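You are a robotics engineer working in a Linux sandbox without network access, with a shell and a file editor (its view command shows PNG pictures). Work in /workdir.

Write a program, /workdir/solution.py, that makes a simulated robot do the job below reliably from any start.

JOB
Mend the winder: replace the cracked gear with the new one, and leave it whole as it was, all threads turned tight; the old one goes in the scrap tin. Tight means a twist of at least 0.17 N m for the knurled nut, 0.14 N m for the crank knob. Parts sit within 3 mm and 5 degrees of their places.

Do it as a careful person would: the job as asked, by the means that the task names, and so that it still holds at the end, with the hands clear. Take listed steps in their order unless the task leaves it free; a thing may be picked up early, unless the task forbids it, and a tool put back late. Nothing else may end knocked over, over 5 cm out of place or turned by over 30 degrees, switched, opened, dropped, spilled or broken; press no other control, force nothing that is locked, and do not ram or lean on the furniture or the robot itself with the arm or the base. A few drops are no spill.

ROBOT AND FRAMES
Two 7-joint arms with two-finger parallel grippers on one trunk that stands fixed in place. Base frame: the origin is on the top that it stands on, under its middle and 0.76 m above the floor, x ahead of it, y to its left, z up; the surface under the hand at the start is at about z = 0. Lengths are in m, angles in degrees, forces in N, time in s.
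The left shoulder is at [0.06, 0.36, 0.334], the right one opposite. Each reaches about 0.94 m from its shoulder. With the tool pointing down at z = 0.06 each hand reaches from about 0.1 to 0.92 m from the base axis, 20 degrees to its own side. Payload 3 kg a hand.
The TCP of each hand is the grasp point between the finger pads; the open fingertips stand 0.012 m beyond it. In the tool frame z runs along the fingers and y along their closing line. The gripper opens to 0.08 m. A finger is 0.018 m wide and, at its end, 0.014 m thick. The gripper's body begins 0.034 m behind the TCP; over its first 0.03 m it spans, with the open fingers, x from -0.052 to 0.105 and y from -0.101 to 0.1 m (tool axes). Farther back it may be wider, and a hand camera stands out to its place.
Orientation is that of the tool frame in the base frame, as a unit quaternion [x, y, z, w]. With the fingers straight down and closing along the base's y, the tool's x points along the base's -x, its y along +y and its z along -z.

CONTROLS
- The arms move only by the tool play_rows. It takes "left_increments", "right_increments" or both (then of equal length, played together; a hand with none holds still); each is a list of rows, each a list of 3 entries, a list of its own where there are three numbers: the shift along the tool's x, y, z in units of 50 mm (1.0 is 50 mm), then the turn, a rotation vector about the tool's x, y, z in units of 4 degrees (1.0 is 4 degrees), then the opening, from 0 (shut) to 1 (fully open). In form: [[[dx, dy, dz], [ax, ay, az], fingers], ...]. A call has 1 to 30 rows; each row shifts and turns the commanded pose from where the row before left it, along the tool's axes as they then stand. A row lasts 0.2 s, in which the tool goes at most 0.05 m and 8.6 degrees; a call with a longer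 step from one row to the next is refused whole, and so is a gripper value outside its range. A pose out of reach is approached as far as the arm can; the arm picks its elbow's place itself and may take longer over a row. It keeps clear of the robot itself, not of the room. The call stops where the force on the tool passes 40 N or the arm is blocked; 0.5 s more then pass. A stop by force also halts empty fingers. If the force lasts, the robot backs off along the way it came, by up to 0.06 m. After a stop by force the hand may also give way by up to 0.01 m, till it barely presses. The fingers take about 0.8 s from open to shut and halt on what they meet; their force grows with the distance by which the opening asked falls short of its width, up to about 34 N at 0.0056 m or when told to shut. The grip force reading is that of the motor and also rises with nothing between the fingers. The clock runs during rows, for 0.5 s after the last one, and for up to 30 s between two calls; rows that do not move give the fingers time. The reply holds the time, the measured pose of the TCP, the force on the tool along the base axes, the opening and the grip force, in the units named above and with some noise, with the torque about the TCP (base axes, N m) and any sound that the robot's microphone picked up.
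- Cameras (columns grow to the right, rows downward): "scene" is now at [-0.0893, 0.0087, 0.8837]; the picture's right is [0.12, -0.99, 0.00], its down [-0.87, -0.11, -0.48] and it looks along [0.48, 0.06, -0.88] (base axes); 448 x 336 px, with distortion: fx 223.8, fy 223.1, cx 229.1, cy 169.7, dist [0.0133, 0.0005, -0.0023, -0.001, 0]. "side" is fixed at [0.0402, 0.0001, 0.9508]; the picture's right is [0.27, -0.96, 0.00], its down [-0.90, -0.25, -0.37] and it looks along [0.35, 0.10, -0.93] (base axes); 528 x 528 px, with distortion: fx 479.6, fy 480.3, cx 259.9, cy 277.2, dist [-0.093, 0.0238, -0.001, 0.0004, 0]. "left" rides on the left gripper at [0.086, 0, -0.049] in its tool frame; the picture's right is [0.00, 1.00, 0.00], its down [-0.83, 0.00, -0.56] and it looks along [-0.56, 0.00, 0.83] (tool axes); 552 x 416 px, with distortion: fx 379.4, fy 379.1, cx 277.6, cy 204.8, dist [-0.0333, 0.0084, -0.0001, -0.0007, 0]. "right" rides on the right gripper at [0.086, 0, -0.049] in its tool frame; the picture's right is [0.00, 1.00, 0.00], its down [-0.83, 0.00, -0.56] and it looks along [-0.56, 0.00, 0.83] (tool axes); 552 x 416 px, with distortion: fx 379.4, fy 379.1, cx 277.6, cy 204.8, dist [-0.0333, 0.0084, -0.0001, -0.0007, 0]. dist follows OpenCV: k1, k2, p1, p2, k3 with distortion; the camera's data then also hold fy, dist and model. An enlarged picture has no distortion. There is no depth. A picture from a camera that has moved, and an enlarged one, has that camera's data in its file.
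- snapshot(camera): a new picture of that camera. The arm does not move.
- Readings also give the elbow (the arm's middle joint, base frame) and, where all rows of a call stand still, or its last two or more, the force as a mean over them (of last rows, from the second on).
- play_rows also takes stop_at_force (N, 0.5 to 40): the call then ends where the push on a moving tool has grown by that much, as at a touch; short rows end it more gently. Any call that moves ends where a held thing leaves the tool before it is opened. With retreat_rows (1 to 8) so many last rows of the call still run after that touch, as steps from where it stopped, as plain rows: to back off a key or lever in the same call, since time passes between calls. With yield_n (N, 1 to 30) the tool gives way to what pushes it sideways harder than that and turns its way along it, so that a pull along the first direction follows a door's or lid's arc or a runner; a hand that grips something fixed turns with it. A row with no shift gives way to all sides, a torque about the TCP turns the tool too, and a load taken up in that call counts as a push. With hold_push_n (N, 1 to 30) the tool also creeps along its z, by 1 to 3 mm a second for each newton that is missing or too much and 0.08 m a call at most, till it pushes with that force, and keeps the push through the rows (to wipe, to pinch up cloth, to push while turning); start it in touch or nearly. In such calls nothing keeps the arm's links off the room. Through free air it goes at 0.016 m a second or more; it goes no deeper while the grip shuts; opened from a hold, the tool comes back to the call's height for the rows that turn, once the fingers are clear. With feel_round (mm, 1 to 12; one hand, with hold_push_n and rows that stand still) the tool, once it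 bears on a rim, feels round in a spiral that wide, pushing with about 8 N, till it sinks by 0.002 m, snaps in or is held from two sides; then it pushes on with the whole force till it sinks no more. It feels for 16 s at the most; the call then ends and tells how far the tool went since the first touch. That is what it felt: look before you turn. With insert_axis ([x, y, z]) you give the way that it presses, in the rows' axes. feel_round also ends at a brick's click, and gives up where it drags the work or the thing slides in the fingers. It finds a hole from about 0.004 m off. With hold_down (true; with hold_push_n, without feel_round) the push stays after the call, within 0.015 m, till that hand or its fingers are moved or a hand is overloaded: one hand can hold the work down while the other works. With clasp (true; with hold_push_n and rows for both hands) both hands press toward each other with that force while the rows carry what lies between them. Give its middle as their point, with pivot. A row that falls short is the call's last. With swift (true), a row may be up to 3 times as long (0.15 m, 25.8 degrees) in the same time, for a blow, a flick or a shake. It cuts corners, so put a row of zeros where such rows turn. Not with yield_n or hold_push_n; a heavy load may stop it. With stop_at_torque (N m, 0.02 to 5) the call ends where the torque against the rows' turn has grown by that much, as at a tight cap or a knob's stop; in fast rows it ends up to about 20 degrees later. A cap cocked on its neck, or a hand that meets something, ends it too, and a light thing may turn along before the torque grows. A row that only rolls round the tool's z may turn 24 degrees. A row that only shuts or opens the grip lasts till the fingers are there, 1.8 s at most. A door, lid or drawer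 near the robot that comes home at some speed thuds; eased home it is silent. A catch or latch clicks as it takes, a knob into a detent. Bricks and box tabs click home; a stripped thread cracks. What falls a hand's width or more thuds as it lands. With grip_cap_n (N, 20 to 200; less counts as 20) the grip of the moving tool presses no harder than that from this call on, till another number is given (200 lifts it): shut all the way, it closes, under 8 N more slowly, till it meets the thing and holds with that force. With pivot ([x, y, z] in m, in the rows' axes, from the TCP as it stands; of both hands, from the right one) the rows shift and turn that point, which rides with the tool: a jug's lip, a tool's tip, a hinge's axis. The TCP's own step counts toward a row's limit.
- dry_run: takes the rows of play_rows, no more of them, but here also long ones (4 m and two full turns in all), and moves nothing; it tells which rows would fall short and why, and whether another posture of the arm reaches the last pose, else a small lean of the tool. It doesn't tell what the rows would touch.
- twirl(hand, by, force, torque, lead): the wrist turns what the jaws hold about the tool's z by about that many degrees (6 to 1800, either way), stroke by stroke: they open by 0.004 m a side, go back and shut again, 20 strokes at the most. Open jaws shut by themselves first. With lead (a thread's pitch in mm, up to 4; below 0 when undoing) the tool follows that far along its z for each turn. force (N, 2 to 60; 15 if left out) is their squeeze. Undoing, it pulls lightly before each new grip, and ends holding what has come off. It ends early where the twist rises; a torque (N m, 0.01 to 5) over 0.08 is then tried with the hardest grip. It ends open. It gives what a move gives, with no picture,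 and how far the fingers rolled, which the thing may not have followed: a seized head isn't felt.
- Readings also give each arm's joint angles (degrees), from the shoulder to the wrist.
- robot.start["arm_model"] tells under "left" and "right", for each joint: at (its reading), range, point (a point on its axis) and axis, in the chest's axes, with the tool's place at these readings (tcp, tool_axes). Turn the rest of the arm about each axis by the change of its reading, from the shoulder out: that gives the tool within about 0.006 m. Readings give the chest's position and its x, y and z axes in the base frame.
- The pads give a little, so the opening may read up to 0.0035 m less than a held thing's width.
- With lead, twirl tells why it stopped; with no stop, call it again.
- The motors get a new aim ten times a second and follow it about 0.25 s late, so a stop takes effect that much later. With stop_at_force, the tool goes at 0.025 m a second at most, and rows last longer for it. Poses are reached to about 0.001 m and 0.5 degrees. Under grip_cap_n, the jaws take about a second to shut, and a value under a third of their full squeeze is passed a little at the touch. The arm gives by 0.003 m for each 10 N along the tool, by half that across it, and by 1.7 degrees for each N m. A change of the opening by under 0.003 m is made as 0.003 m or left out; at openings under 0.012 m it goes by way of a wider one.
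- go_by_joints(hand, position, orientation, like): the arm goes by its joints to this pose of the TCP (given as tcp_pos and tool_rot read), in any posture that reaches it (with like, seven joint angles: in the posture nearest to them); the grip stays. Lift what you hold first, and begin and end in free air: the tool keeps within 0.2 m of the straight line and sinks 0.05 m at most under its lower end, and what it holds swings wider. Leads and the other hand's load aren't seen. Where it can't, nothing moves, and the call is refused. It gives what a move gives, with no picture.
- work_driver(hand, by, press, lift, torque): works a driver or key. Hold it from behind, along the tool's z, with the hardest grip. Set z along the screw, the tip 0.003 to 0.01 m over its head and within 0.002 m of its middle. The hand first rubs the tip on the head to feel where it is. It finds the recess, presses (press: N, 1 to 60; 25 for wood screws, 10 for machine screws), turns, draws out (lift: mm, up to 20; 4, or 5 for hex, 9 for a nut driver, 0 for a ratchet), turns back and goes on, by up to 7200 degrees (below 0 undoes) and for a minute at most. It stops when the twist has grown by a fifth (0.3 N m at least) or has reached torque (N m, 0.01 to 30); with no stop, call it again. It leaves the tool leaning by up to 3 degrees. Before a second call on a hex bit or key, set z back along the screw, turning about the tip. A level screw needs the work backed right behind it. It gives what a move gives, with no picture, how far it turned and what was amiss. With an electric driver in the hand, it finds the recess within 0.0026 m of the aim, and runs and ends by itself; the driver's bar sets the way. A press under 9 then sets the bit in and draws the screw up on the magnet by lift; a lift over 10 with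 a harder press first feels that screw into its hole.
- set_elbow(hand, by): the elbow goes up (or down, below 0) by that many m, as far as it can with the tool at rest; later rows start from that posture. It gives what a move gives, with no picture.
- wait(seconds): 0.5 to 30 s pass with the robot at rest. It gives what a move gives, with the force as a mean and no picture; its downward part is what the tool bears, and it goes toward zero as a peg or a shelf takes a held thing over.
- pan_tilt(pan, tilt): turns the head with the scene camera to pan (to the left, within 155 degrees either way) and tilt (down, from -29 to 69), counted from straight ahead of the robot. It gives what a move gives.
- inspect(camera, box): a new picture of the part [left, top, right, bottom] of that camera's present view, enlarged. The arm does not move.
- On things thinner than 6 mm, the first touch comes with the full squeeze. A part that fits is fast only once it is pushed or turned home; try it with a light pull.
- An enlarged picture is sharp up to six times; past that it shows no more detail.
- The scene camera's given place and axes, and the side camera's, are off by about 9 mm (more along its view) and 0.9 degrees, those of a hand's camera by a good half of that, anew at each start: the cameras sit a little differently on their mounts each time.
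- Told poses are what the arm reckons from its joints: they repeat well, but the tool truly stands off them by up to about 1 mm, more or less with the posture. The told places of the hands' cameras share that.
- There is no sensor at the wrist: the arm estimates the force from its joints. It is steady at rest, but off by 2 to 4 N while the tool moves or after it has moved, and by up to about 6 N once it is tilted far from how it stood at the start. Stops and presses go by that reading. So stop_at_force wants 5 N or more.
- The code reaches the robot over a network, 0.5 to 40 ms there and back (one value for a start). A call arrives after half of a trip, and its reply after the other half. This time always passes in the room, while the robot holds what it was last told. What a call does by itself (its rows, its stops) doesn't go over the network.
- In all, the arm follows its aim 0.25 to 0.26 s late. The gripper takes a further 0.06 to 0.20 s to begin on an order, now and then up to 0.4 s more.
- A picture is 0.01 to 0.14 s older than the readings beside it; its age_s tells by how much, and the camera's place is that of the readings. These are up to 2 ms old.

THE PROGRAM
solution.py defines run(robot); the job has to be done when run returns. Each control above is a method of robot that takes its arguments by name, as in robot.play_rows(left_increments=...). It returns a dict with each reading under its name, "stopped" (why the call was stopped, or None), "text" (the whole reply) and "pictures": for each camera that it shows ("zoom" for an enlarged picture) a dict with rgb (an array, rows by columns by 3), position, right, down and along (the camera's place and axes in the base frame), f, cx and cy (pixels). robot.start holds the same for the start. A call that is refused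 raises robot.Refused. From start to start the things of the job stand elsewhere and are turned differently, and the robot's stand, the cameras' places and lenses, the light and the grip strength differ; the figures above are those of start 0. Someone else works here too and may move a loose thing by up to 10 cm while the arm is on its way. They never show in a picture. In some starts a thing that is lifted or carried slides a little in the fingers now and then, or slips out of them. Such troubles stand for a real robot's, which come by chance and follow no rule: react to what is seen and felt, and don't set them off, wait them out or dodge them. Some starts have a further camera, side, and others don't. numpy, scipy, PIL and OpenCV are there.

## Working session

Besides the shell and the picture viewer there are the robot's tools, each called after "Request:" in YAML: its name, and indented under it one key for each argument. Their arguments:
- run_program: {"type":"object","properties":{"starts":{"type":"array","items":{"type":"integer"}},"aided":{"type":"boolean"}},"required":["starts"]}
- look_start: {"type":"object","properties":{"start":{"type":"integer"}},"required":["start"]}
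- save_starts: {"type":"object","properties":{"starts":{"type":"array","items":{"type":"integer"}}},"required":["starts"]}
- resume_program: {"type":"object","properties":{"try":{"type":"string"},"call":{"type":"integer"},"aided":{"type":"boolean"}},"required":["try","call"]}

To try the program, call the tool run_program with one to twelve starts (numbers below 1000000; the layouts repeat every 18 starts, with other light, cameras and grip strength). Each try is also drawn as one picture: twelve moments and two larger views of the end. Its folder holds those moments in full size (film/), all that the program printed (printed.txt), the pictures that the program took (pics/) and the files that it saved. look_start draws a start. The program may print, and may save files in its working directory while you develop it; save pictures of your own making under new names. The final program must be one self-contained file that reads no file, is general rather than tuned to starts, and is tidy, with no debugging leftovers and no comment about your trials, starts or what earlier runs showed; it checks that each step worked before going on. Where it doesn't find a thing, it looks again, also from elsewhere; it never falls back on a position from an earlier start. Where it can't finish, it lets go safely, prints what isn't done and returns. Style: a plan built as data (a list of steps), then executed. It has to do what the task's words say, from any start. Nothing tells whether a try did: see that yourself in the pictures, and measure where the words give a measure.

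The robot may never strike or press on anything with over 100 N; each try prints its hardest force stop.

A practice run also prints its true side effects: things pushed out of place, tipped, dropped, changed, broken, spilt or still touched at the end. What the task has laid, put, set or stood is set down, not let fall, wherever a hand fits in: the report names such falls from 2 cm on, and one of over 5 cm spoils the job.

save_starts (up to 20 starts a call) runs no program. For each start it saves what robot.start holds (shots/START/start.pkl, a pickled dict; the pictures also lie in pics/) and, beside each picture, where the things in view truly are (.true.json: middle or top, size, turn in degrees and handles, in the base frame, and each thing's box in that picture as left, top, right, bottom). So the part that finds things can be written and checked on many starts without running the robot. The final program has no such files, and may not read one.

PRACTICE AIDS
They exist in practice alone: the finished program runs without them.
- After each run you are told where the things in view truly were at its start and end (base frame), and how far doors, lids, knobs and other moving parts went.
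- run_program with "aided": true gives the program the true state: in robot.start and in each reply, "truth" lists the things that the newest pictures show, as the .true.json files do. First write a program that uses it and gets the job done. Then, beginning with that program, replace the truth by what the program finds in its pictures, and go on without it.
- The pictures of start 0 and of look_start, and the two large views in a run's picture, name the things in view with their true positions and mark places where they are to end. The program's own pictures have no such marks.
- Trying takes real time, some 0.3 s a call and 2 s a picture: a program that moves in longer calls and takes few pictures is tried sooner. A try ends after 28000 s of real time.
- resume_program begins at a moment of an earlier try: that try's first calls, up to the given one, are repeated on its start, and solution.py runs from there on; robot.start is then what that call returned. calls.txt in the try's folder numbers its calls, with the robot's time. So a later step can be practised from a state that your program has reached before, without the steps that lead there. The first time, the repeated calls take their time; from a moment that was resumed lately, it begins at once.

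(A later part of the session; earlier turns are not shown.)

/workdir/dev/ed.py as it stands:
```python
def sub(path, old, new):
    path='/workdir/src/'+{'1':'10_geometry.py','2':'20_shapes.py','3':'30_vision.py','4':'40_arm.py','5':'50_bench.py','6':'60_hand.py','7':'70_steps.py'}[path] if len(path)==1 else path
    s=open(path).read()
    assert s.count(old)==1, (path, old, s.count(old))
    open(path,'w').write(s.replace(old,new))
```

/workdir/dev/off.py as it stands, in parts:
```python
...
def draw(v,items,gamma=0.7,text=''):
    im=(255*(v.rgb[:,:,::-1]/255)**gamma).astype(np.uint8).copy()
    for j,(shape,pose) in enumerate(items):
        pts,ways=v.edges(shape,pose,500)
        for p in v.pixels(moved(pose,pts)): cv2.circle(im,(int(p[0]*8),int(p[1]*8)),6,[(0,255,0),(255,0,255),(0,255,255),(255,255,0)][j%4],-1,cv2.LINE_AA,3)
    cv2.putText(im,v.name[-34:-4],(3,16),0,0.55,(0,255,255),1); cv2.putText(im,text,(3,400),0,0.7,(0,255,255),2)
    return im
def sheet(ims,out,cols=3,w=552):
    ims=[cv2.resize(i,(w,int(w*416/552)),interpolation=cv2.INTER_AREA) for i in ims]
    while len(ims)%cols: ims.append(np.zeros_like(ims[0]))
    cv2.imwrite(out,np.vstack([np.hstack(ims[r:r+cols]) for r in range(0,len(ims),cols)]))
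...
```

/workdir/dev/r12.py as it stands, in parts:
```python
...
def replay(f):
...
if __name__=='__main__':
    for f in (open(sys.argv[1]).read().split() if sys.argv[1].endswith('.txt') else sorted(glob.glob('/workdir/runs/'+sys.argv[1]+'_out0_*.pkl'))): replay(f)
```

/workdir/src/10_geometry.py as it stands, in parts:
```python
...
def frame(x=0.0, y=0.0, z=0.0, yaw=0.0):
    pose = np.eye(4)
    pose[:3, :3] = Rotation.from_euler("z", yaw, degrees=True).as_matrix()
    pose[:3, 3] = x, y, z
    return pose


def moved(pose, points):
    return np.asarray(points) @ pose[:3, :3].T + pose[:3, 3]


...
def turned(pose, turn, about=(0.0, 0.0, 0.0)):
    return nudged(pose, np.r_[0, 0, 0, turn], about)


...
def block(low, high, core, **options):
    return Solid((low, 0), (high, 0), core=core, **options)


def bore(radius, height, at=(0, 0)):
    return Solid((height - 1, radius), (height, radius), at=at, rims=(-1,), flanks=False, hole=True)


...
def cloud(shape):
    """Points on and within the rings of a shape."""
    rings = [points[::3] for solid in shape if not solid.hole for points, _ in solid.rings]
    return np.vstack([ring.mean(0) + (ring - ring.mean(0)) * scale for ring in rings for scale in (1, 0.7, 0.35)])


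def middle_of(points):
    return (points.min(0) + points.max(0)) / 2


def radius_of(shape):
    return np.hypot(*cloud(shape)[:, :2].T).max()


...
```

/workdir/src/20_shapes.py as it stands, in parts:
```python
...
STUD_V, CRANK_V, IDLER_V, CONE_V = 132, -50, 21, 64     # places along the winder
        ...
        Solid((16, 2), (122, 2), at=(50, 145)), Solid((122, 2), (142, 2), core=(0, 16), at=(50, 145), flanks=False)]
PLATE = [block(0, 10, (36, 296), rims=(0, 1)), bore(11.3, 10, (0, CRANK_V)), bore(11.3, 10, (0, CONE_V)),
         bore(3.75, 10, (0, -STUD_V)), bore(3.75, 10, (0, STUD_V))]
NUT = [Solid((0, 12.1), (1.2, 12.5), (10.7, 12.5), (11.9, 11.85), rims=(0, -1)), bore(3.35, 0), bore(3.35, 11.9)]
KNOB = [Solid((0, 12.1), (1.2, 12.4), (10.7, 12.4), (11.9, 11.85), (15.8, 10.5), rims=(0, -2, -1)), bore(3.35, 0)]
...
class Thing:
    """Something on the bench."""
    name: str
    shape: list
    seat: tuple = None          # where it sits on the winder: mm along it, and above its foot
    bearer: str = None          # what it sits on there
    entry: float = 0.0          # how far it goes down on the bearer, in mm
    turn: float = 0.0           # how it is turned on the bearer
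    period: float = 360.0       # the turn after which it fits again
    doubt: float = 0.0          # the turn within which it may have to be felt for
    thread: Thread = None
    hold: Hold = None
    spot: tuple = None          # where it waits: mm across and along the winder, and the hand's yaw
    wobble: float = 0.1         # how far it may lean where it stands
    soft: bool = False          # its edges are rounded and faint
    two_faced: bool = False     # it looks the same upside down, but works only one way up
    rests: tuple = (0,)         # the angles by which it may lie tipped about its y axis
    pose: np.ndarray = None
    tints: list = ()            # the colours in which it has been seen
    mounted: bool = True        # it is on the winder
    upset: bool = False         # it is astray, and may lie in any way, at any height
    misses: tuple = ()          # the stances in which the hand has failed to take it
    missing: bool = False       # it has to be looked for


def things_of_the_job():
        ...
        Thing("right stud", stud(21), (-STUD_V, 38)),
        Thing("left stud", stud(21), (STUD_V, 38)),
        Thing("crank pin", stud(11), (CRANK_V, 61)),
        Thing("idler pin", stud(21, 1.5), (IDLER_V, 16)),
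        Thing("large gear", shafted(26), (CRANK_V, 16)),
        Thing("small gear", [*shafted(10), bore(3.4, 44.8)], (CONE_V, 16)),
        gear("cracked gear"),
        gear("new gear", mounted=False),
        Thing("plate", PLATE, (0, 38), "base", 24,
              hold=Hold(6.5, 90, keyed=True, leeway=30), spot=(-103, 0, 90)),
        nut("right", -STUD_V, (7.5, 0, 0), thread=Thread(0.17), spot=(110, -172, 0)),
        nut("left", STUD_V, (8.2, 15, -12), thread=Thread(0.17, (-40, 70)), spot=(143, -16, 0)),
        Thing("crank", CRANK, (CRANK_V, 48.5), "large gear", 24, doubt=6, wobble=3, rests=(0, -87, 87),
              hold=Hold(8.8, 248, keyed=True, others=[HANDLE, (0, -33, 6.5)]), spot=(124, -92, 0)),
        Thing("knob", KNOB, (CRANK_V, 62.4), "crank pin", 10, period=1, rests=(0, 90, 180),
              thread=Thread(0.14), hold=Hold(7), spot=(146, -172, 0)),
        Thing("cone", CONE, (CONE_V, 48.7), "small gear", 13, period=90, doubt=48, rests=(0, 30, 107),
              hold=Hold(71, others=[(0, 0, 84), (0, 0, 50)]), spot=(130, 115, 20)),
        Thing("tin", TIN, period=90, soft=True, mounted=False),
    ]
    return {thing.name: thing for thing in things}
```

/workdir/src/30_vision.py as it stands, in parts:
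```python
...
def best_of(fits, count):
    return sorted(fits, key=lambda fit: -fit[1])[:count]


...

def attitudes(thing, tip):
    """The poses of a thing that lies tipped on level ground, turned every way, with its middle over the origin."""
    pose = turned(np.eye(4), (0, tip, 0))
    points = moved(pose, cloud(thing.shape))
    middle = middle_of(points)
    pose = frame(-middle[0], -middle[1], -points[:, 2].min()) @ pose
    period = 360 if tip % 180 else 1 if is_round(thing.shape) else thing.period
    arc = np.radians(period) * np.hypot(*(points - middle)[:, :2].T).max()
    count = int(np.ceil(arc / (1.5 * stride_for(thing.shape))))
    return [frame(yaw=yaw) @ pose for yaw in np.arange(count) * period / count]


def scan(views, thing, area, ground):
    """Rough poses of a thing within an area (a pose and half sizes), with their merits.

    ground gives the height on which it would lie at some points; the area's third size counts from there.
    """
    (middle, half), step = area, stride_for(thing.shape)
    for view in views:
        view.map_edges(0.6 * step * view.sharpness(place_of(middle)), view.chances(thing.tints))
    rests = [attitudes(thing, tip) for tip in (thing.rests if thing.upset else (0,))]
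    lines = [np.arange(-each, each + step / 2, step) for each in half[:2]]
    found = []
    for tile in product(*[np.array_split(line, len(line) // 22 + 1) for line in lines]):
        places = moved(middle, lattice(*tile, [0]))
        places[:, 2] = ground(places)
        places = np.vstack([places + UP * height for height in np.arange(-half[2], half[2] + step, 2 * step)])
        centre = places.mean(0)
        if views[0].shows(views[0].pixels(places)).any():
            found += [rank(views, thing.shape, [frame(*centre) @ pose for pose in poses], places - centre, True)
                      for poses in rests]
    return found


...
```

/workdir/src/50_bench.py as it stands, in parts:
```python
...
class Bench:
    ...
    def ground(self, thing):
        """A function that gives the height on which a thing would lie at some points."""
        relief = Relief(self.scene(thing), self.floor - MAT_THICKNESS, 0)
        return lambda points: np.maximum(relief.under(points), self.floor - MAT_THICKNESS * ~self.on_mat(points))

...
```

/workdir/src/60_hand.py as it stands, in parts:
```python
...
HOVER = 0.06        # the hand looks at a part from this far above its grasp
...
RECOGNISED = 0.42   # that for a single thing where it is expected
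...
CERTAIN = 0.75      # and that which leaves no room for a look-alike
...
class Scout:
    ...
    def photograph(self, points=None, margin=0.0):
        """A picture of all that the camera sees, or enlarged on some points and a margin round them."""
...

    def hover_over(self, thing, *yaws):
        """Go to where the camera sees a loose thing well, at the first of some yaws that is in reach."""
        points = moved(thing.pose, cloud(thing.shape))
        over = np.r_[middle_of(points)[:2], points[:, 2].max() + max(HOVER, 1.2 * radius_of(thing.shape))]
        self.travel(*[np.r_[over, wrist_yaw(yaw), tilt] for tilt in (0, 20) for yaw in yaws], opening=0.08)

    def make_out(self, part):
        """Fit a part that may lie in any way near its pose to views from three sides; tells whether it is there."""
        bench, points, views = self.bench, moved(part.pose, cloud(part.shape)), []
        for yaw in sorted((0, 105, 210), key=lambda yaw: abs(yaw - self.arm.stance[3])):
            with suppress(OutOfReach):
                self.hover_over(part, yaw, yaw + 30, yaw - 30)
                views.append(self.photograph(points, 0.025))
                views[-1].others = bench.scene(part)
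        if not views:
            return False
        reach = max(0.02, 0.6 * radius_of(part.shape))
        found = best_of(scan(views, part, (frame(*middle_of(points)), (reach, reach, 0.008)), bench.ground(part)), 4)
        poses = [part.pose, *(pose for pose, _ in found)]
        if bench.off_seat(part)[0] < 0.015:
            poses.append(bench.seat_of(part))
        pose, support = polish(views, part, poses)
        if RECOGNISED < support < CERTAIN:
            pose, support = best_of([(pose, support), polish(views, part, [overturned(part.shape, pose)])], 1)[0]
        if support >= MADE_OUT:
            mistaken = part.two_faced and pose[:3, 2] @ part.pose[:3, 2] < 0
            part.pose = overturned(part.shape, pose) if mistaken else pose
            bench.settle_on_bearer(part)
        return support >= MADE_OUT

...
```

View /workdir/v/a.png

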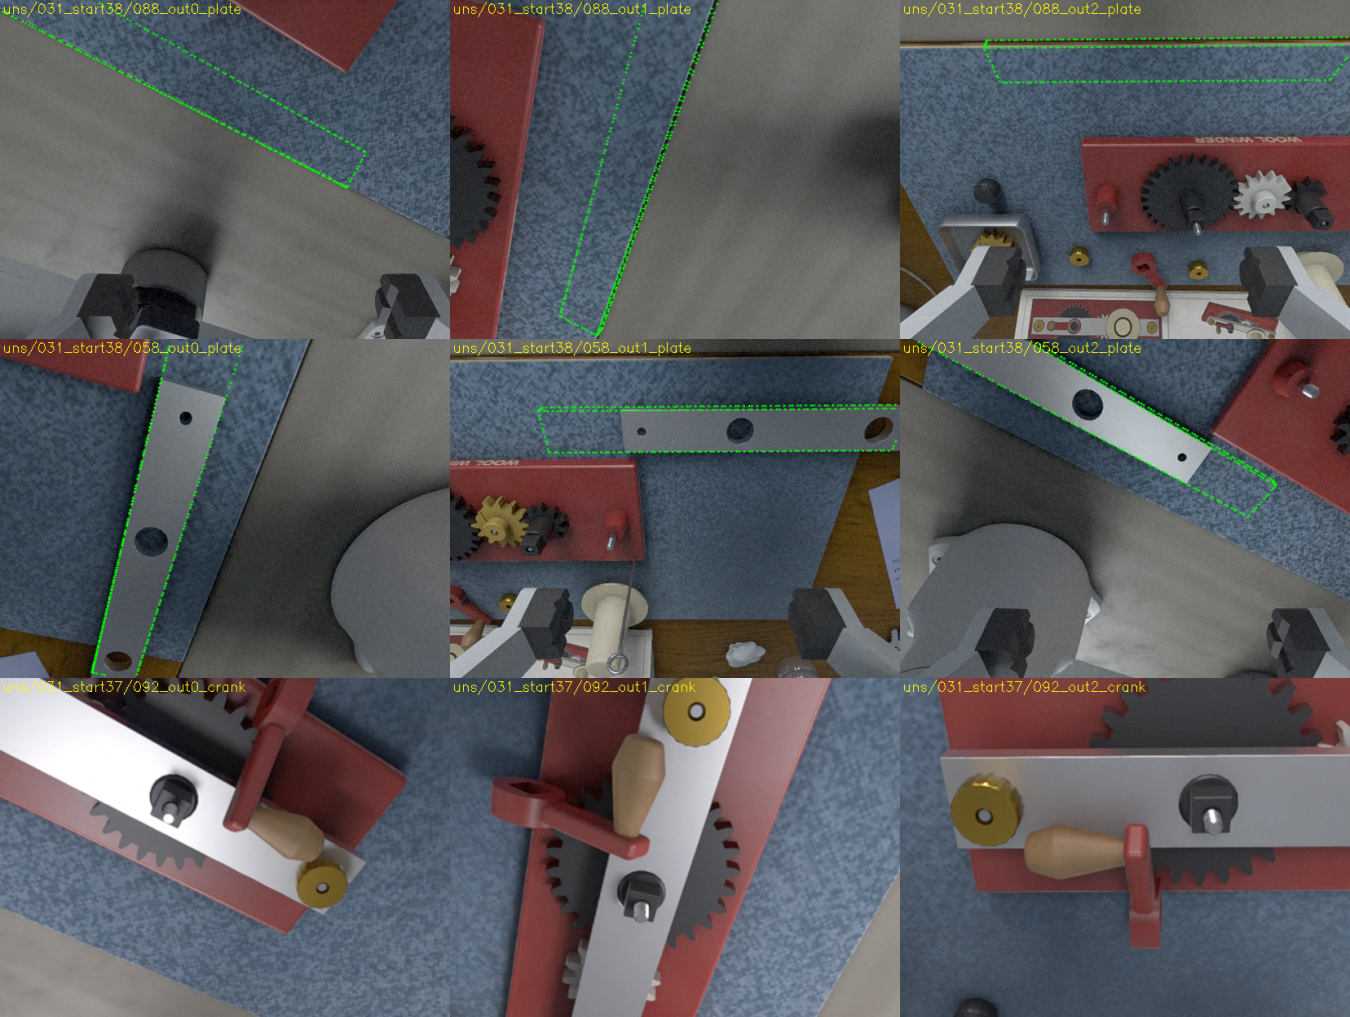

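```bash
cd /workdir; cat > /tmp/p6.py <<'E'
exec(open('/workdir/dev/ed.py').read())
sub('2','''PLATE = [block(0, 10, (36, 296), rims=(0, 1)), bore(11.3, 10, (0, CRANK_V)), bore(11.3, 10, (0, CONE_V)),
         bore(3.75, 10, (0, -STUD_V)), bore(3.75, 10, (0, STUD_V))]''','''PLATE = [block(0, 10, (36, 296), rims=(0, 1)),
         *[bore(radius, face, (0, along)) for face in (0, 10)
           for radius, along in ((11.3, CRANK_V), (11.3, CONE_V), (3.75, -STUD_V), (3.75, STUD_V))]]''')
sub('2','''# it looks the same upside down, but works only one way up''','''# it looks the same upside down''')
sub('2','''    pose: np.ndarray = None
''','''    props: tuple = (0,)         # and those by which one of its ends may be propped up
    pose: np.ndarray = None
''')
sub('2','''"base", 24,
''','''"base", 24, two_faced=True,
''')
sub('2','''wobble=3, rests=(0, -87, 87),
''','''wobble=3,
              rests=(0, -87, 87), props=(0, -30, 30),
''')
sub('3','''def attitudes(thing, tip):
    """The poses of a thing that lies tipped on level ground, turned every way, with its middle over the origin."""
    pose = turned(np.eye(4), (0, tip, 0))
''','''def attitudes(thing, prop, tip):
    """The poses of a thing that lies tipped on the ground, turned every way, with its middle over the origin."""
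    pose = turned(turned(np.eye(4), (prop, 0, 0)), (0, tip, 0))
''')
sub('3','''[attitudes(thing, tip) for tip in (thing.rests if thing.upset else (0,))]''','''[attitudes(thing, *angles) for angles in (product(thing.props, thing.rests) if thing.upset else [(0, 0)])]''')
sub('6','''    def hover_over(self, thing, *yaws):
        """Go to where the camera sees a loose thing well, at the first of some yaws that is in reach."""
        points = moved(thing.pose, cloud(thing.shape))
        over = np.r_[middle_of(points)[:2], points[:, 2].max() + max(HOVER, 1.2 * radius_of(thing.shape))]
''','''    def hover_over(self, thing, *yaws):
        """Go to where the camera sees a loose thing well, at the first of some yaws that is in reach."""
        points, height = moved(thing.pose, cloud(thing.shape)), radius_of(thing.shape) * (1.7 if thing.upset else 1.2)
        over = np.r_[middle_of(points)[:2], points[:, 2].max() + max(HOVER, height)]
''')
sub('6','''        bench, points, views = self.bench, moved(part.pose, cloud(part.shape)), []
''','''        bench, points, views = self.bench, moved(part.pose, cloud(part.shape)), []
        reach = max(0.02, 0.6 * radius_of(part.shape))
''')
sub('6','self.photograph(points, 0.025))','self.photograph(points, reach + 0.005))')
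sub('6','''        reach = max(0.02, 0.6 * radius_of(part.shape))
        found = best_of(scan(views, part, (frame(*middle_of(points)), (reach, reach, 0.008)), bench.ground(part)), 4)
''','''        found = best_of(scan(views, part, (frame(*middle_of(points)), (reach, reach, 0.012)), bench.ground(part)), 4)
''')
sub('6','''        if RECOGNISED < support < CERTAIN:''','''        if RECOGNISED < support < CERTAIN and not part.two_faced:''')
E
python3 /tmp/p6.py; cat > /tmp/q.py <<'E'
import sys; sys.argv=sys.argv[:1]; __name__='x'
exec(open('/workdir/dev/r12.py').read())
ims=[]
for f in ('031_start37/092_out0_crank','031_start38/088_out0_plate','031_start38/058_out0_plate','031_start40/088_out0_right_nut','031_start49/039_out0_plate'):
    views,p,pose,h=replay('/workdir/runs/'+f+'.pkl'); ims+=[draw(v,[(p.shape,pose)]) for v in views if 'plate' not in f]
sheet(ims,'/workdir/v/a.png',3,400)
E
python3 /tmp/q.py
```

```text
031_37/092_crank OK sup 0.68 (old 0.21) lean 94 true 94 err 1 was 67 49s
031_38/088_plate NO sup 0.42 (old 0.41) lean 24 true 175 err 353 was 381 35s
031_38/058_plate OK sup 0.59 (old 0.59) lean 0 true 0 err 99 was 100 34s
031_40/088_right_nut OK sup 0.83 (old 0.33) lean 1 true 0 err 1 was 38 11s
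031_49/039_plate OK sup 0.88 (old 0.59) lean 9 true 9 err 1 was 42 32s
```

View /workdir/v/a.png

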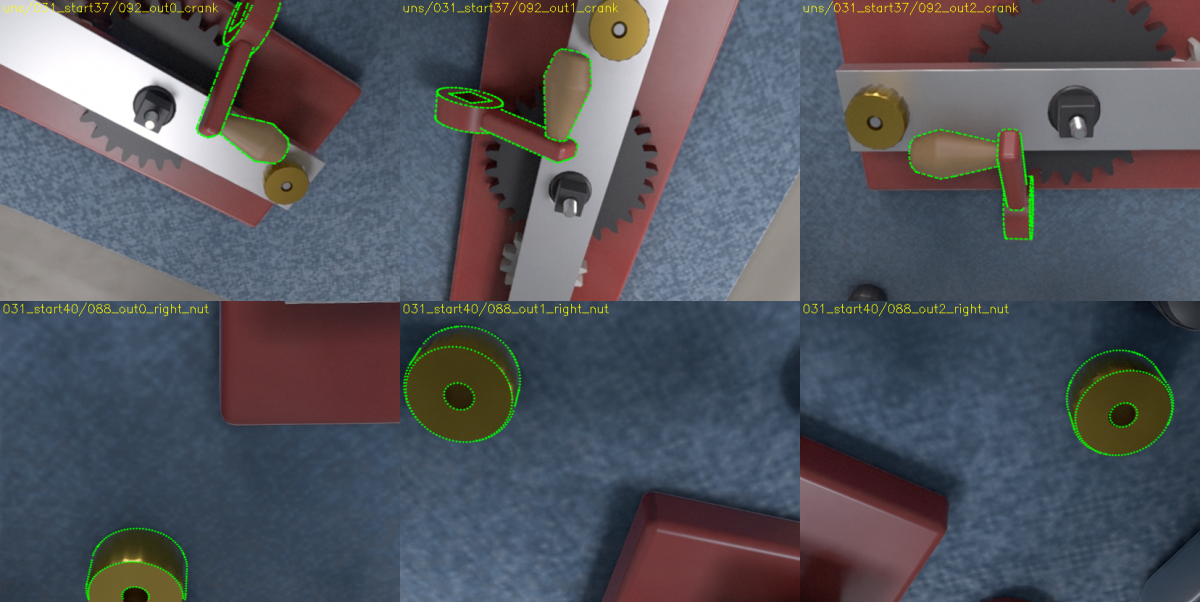

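```bash
cd /workdir; ls; ls dev; wc -l src/*; cat dev/build.sh; ls runs | tail -10
```

```text
dev
pics
runs
shots
solution.py
src
start0
v
build.sh
dims.py
drop.py
e1.py
e10.py
e11.py
e12.py
e2.py
e3.py
e4.py
e5.py
e6.py
e7.py
e8.py
e9.py
ed.py
fk.py
geo.py
hooks.py
lg.sh
lib0.py
lib1.py
mkstate.py
mo_stat.py
mont.py
mount0.npy
mount8.npy
off.py
r1.py
r10.py
r11.py
r12.py
r13.py
r2.py
r3.py
r4.py
r5.py
r6.py
r7.py
r8.py
r9.py
sl.sh
sol_032.py
src_v0
src_v1
src_v2
src_v3
src_v4
st
sup.py
t1.py
t2.py
t3.py
t4.py
t5.py
t6.py
t7.py
t8.py
t9.py
vis.py
x1.py
  266 src/10_geometry.py
  127 src/20_shapes.py
  338 src/30_vision.py
  127 src/40_arm.py
   90 src/50_bench.py
  576 src/60_hand.py
  368 src/70_steps.py
 1892 total
#!/bin/bash
# build.sh [stop-step] [resume-state] [extra.py]  (no args: dev build of the whole plan; "final": no hooks)
cd /workdir
cat src/[1-9]*.py > solution.py
if [ "$1" != final ]; then cat dev/hooks.py >> solution.py; echo "STOP=${1:-99}; RESUME='${2:+/workdir/$2}'" >> solution.py; [ -n "$3" ] && cat $3 >> solution.py; fi
python3 -c "import ast;ast.parse(open('solution.py').read())" && wc -l solution.py
032_start105
032_start106
032_start107
032_start108
032_start109
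032_start110
032_start111
033_start103
034_start103
035_start103
```

```bash
cd /workdir; cp -r src dev/src_v5; cat dev/drop.py; cat dev/hooks.py
```

```text
# ---- dev only: let go of carried parts on purpose, to practise the recovery
_DROP=dict(p=DROP_P if 'DROP_P' in globals() else 0.4,done=set(),rng=None)
_play2=Arm.play
def _pd(self,free=True,**o):
    hand=_S.get('hand'); D=_DROP
    if D['rng'] is None: D['rng']=np.random.default_rng(_S['seed'])
    if hand and hand.held and self is hand.arm and not o and free and len(self.rows)>5 and _sys._getframe(1).f_code.co_name=='travel' and _S['step'] not in D['done']:
        D['done'].add(_S['step'])
        if D['rng'].random()<D['p']:
            rows=self.rows; k=int(D['rng'].integers(1,len(rows)-2)); w=float(min((hand.width+0.004)/0.08,1))
            rows=rows[:k]+[[r[0],r[1],w] for r in rows[k:k+3]]
            for i in range(0,len(rows),30): self.reply=self.robot.play_rows(right_increments=rows[i:i+30])
            _log('DROPPED',hand.held.name,'row',k,'of',len(self.rows),'at',_st(stance_of(self.tool)))
            self.rows=[]; self.rebase(); raise Trouble('dropped on purpose')
    return _play2(self,free,**o)
Arm.play=_pd


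# ================================================================ dev hooks
import time as _time, pickle as _pickle, os as _os, sys as _sys
np.set_printoptions(suppress=True, linewidth=200, precision=2)
_T0=_time.time(); _S={'n':0,'t':0,'truth':{},'calls':0}
_print=print; _LOG=open('log.txt','a')
def _log(*a): _print('[%4.0f %4.0f c%d]'%(_time.time()-_T0,_S['t'],_S['calls']),*a,flush=True,file=_LOG)
def print(*a): _print(*a); _log('PRINT',*a)
def _show(T): return '%s y%.1f l%.1f'%(np.round(T[:3,3]*1000,1),yaw_of(T),lean_of(T))
def _st(s): return str(np.round(s*[1e3,1e3,1e3,1,1],1))
class _Robot:
    def __init__(s,r): s.r=r; s.start=r.start; s.Refused=r.Refused
    def __getattr__(s,k):
        f=getattr(s.r,k)
        def g(**kw):
            rep=f(**kw); _S['calls']+=1; _S['t']=rep.get('time',_S['t'])
            if rep.get('truth'): _S['truth']=rep['truth']
            if k=='dry_run':
                if 'every row' not in rep['text']: _log('  dry:',rep['text'][:160].replace('\n',' '))
            elif k!='inspect':
                ks=[l[:110] for l in rep['text'].split('\n') if l and not l.startswith(('stops so far','left_','right_','chest','head','time','right joints','left joints'))]
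                if ks: _log('  TXT',ks)
            return rep
        return g
_play=Arm.play
def _p(self,free=True,**o):
    want=self.stance.copy(); n=len(self.rows)
    try: return _play(self,free,**o)
    finally:
        m=stance_of(self.tool); _log('  play',n,o if o else '','at',_st(m),'e',_st(m-want),'F',self.reading('contact_force'),'Mz',self.reading('moment')[2],'op',self.reading('opening'),self.reading('grip_force'),'J',self.reading('joint angles')[[0,2,6]].round())
Arm.play=_p
_refine=refine; _LAST=[]
def refine(views,shape,pose,freedom,*a):
    r=_refine(views,shape,pose,freedom,*a); _LAST.append((views[0],shape,pose,r)); del _LAST[:-12]; _S['views']=views; return r
def _save(tag,items,**more):
    _S['n']+=1; v=items[-1][0]; name='%03d_%s'%(_S['n'],tag.replace(' ','_'))
    im=(255*(v.rgb[:,:,::-1]/255)**0.7).astype(np.uint8).copy()
    for j,(v_,shape,_,r) in enumerate(items):
        pts,_w=v_.edges(shape,r[0],500)
        for p in v.pixels(moved(r[0],pts)): cv2.circle(im,(int(p[0]*8),int(p[1]*8)),6,(0,255,0) if j==len(items)-1 else (255,0,255),-1,cv2.LINE_AA,3)
    cv2.putText(im,' '.join('%.2f'%i[3][1] for i in items),(3,400),0,0.7,(0,255,255),2); cv2.imwrite(name+'.jpg',im)
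    _pickle.dump(dict(rgb=v.rgb.astype(np.uint8),focal=v.focal,centre=v.centre,lens=v.lens,tool=v.tool,pose=v.pose,fits=[(i[2],i[3]) for i in items],truth=_S['truth'],state=_state(_S['hand']),**more),open(name+'.pkl','wb'))
    return name
def _true(thing):
    key={'right nut':'knurled nut','left nut':'knurled nut','knob':'crank knob','plate':'bridge plate','cone':'winding cone','tin':'scrap tin'}.get(thing.name,thing.name)
    c=[t for t in _S['truth'] if t['name']==key]
    if not c or thing.pose is None: return ''
    t=min(c,key=lambda t:np.linalg.norm(np.array(t.get('centre',t.get('top')))[:2]-thing.pose[:2,3]))
    return 'TRUE %s y%s t%s %s'%(t.get('centre',t.get('top')),t.get('yaw'),t.get('tilt'),t.get('foot_top_z'))
_ex=Scout.examine
def _e(self,thing,*a,**k):
    del _LAST[:]; before=thing.pose; b0=self.bench.base.pose; t=_time.time(); st=_state(self); ok=_ex(self,thing,*a,**k)
    name=_save(thing.name,list(_LAST)[-2:],before=st); d=inverse(before)@thing.pose
    _log(name,'OK' if ok else 'NOT SEEN','sup',[round(float(i[3][1]),2) for i in _LAST],_show(thing.pose),'d',_show(d),'base d',_show(inverse(b0)@self.bench.base.pose)[:-5],_true(thing),'%.1fs'%(_time.time()-t))
    return ok
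Scout.examine=_e
_mo=Scout.make_out
def _m(self,thing):
    del _LAST[:]; t=_time.time(); st=_state(self); ok=_mo(self,thing); items=sorted(_LAST,key=lambda i:i[3][1])
    if not items: _log('NO VIEWS'); return ok
    n=_S['n']
    for j,v in enumerate(_S['views']):
        _S['n']=n; name=_save('out%d '%j+thing.name,[(v,*items[-1][1:])],before=st)
    _log(name,'OK' if ok else 'NOT SEEN',[(int(lean_of(i[3][0])),round(float(i[3][1]),2)) for i in items[::-1]],_show(items[-1][3][0]),'mid',middle_of(moved(items[-1][3][0],cloud(thing.shape)))*1e3,'M' if thing.mounted else 'U' if thing.upset else 'S',_true(thing),'%.1fs'%(_time.time()-t))
    return ok
Scout.make_out=_m
_ga=Hand.gauge
def _g(self,view,part,guess,*a,**k):
    del _LAST[:]; r=_ga(self,view,part,guess,*a,**k); name=_save('hand '+part.name,list(_LAST)[-1:],guess=guess); s,t=change_between(guess,r[0])
    _log(name,'sup %.2f'%r[1],'shift',s*1e3,'turn',t,_true(part)); return r
Hand.gauge=_g
_hs=Hand.has_slid
def _h(self):
    r=_hs(self); _log('SLID' if r else 'firm',self.held.name); return r
Hand.has_slid=_h
_scan=scan
def scan(views,thing,area,*a):
    t=_time.time(); r=_scan(views,thing,area,*a); view=views[0]
    if area[1][0]>0.05 and r:
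        top=best_of(r,4); name=_save('scan '+thing.name,[(view,thing.shape,f[0],f) for f in top[2::-1]])
        _log(name,[(_show(p),round(float(s),2)) for p,s in top],_true(thing),'%.1fs'%(_time.time()-t))
    return r
_sr=Hand.stance_round
def _s(self,part,*w):
    t=_time.time(); r=_sr(self,part,*w)
    if (part.upset or r is None) and _sys._getframe(1).f_code.co_name in('approach','stand_up','make_room'): _log('ROUND',part.name,*[o.name for o in w],None if r is None else _st(r),'' if r is None else 'w%.1f left %.0f'%(span_of(part,tool_at(r))[0]*1e3,righting(squared(inverse(tool_at(r))@part.pose))[1]),'%.1fs'%(_time.time()-t))
    return r
Hand.stance_round=_s
_wo=Hand.way_out
def _w(self,part):
    t=_time.time(); r=_wo(self,part); _log('WAY OUT',part.name,r*1e3,'%.1fs'%(_time.time()-t)); return r
Hand.way_out=_w
_aw=align_winder
def align_winder(hand):
    b=hand.bench.base.pose; _aw(hand); _log('ALIGN',_show(b),'->',_show(hand.bench.base.pose))
_cal=calibrate
def calibrate(views,mount,shape,pose,reach):
    t=_time.time(); r=_cal(views,mount,shape,pose,reach); s,u=change_between(mount,r[0]); _log('calib',len(views),s*1e3,u,_show(r[1]),'sup %.2f'%r[2],'%.1fs'%(_time.time()-t))
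    if len(views)>4:
        for v in views:
            f=_refine([v],shape,r[1],np.array([.02,.02,.0001,.02,.02,.5])); _log('   ',_save('cal',[(v,shape,r[1],(r[1],f[1]))]),_show(inverse(r[1])@f[0]),'%.2f'%f[1])
    return r
_ft=felt_twist
def felt_twist(*a):
    r=_ft(*a); _log('TWIST %.2f'%r); return r
def _state(hand):
    b=hand.bench
    return dict(things={n:{k:v for k,v in vars(t).items() if k in('pose','mounted','turn','upset','missing','tints','misses')} for n,t in b.things.items()},mat=b.mat,mat_half=b.mat_half,mount=hand.mount,held=hand.held.name if hand.held else None,in_hand=hand.in_hand,as_seen=hand.as_seen,width=hand.width,stance=hand.arm.stance,aim=hand.arm.aim,opening=hand.arm.opening,calls=_S['calls'])
_attempt=attempt
def attempt(hand,step):
    _S['hand']=hand; k=PLAN.index(step); _S['step']=k
    _pickle.dump(dict(_state(hand),camera=vars(hand.camera)),open('state_%02d.pkl'%k,'wb'))
    _log('=== STEP',k,describe(step)); return _attempt(hand,step)
_sd=stand_down
def stand_down(hand): _log('=== STAND DOWN'); _sd(hand)
_run=run
def run(robot):
    robot=_Robot(robot); _S['seed']=int(abs(robot.start['right_tcp_pos'][0]*1e4+robot.start['pictures'].get('scene',{'f':0})['f']*1e3))
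    if RESUME:
        import glob; fn=min(glob.glob(RESUME),key=lambda f:np.linalg.norm(_pickle.load(open(f,'rb'))['aim'][:3,3]-robot.start['right_tcp_pos'])); _log('RESUME',fn)
        s=_pickle.load(open(fn,'rb')); k=int(fn[-6:-4]); _S['calls']=s['calls']
        cam=View.__new__(View); vars(cam).update(s['camera']); hand=Hand.__new__(Hand)
        hand.robot,hand.bench,hand.arm,hand.camera=robot,Bench(),Arm(robot,'right'),cam
        hand.mount,hand.held,hand.in_hand,hand.as_seen,hand.width=s['mount'],None,None,None,s['width']
        for n,d in s['things'].items(): vars(hand.bench.things[n]).update(d)
        hand.bench.mat,hand.bench.mat_half=s['mat'],s['mat_half']; hand.arm.opening=s['opening']
        for step in PLAN[k:STOP if STOP>0 else k-STOP]:
            if not attempt(hand,step): break
        return
    del PLAN[STOP:]
    _run(robot)
```

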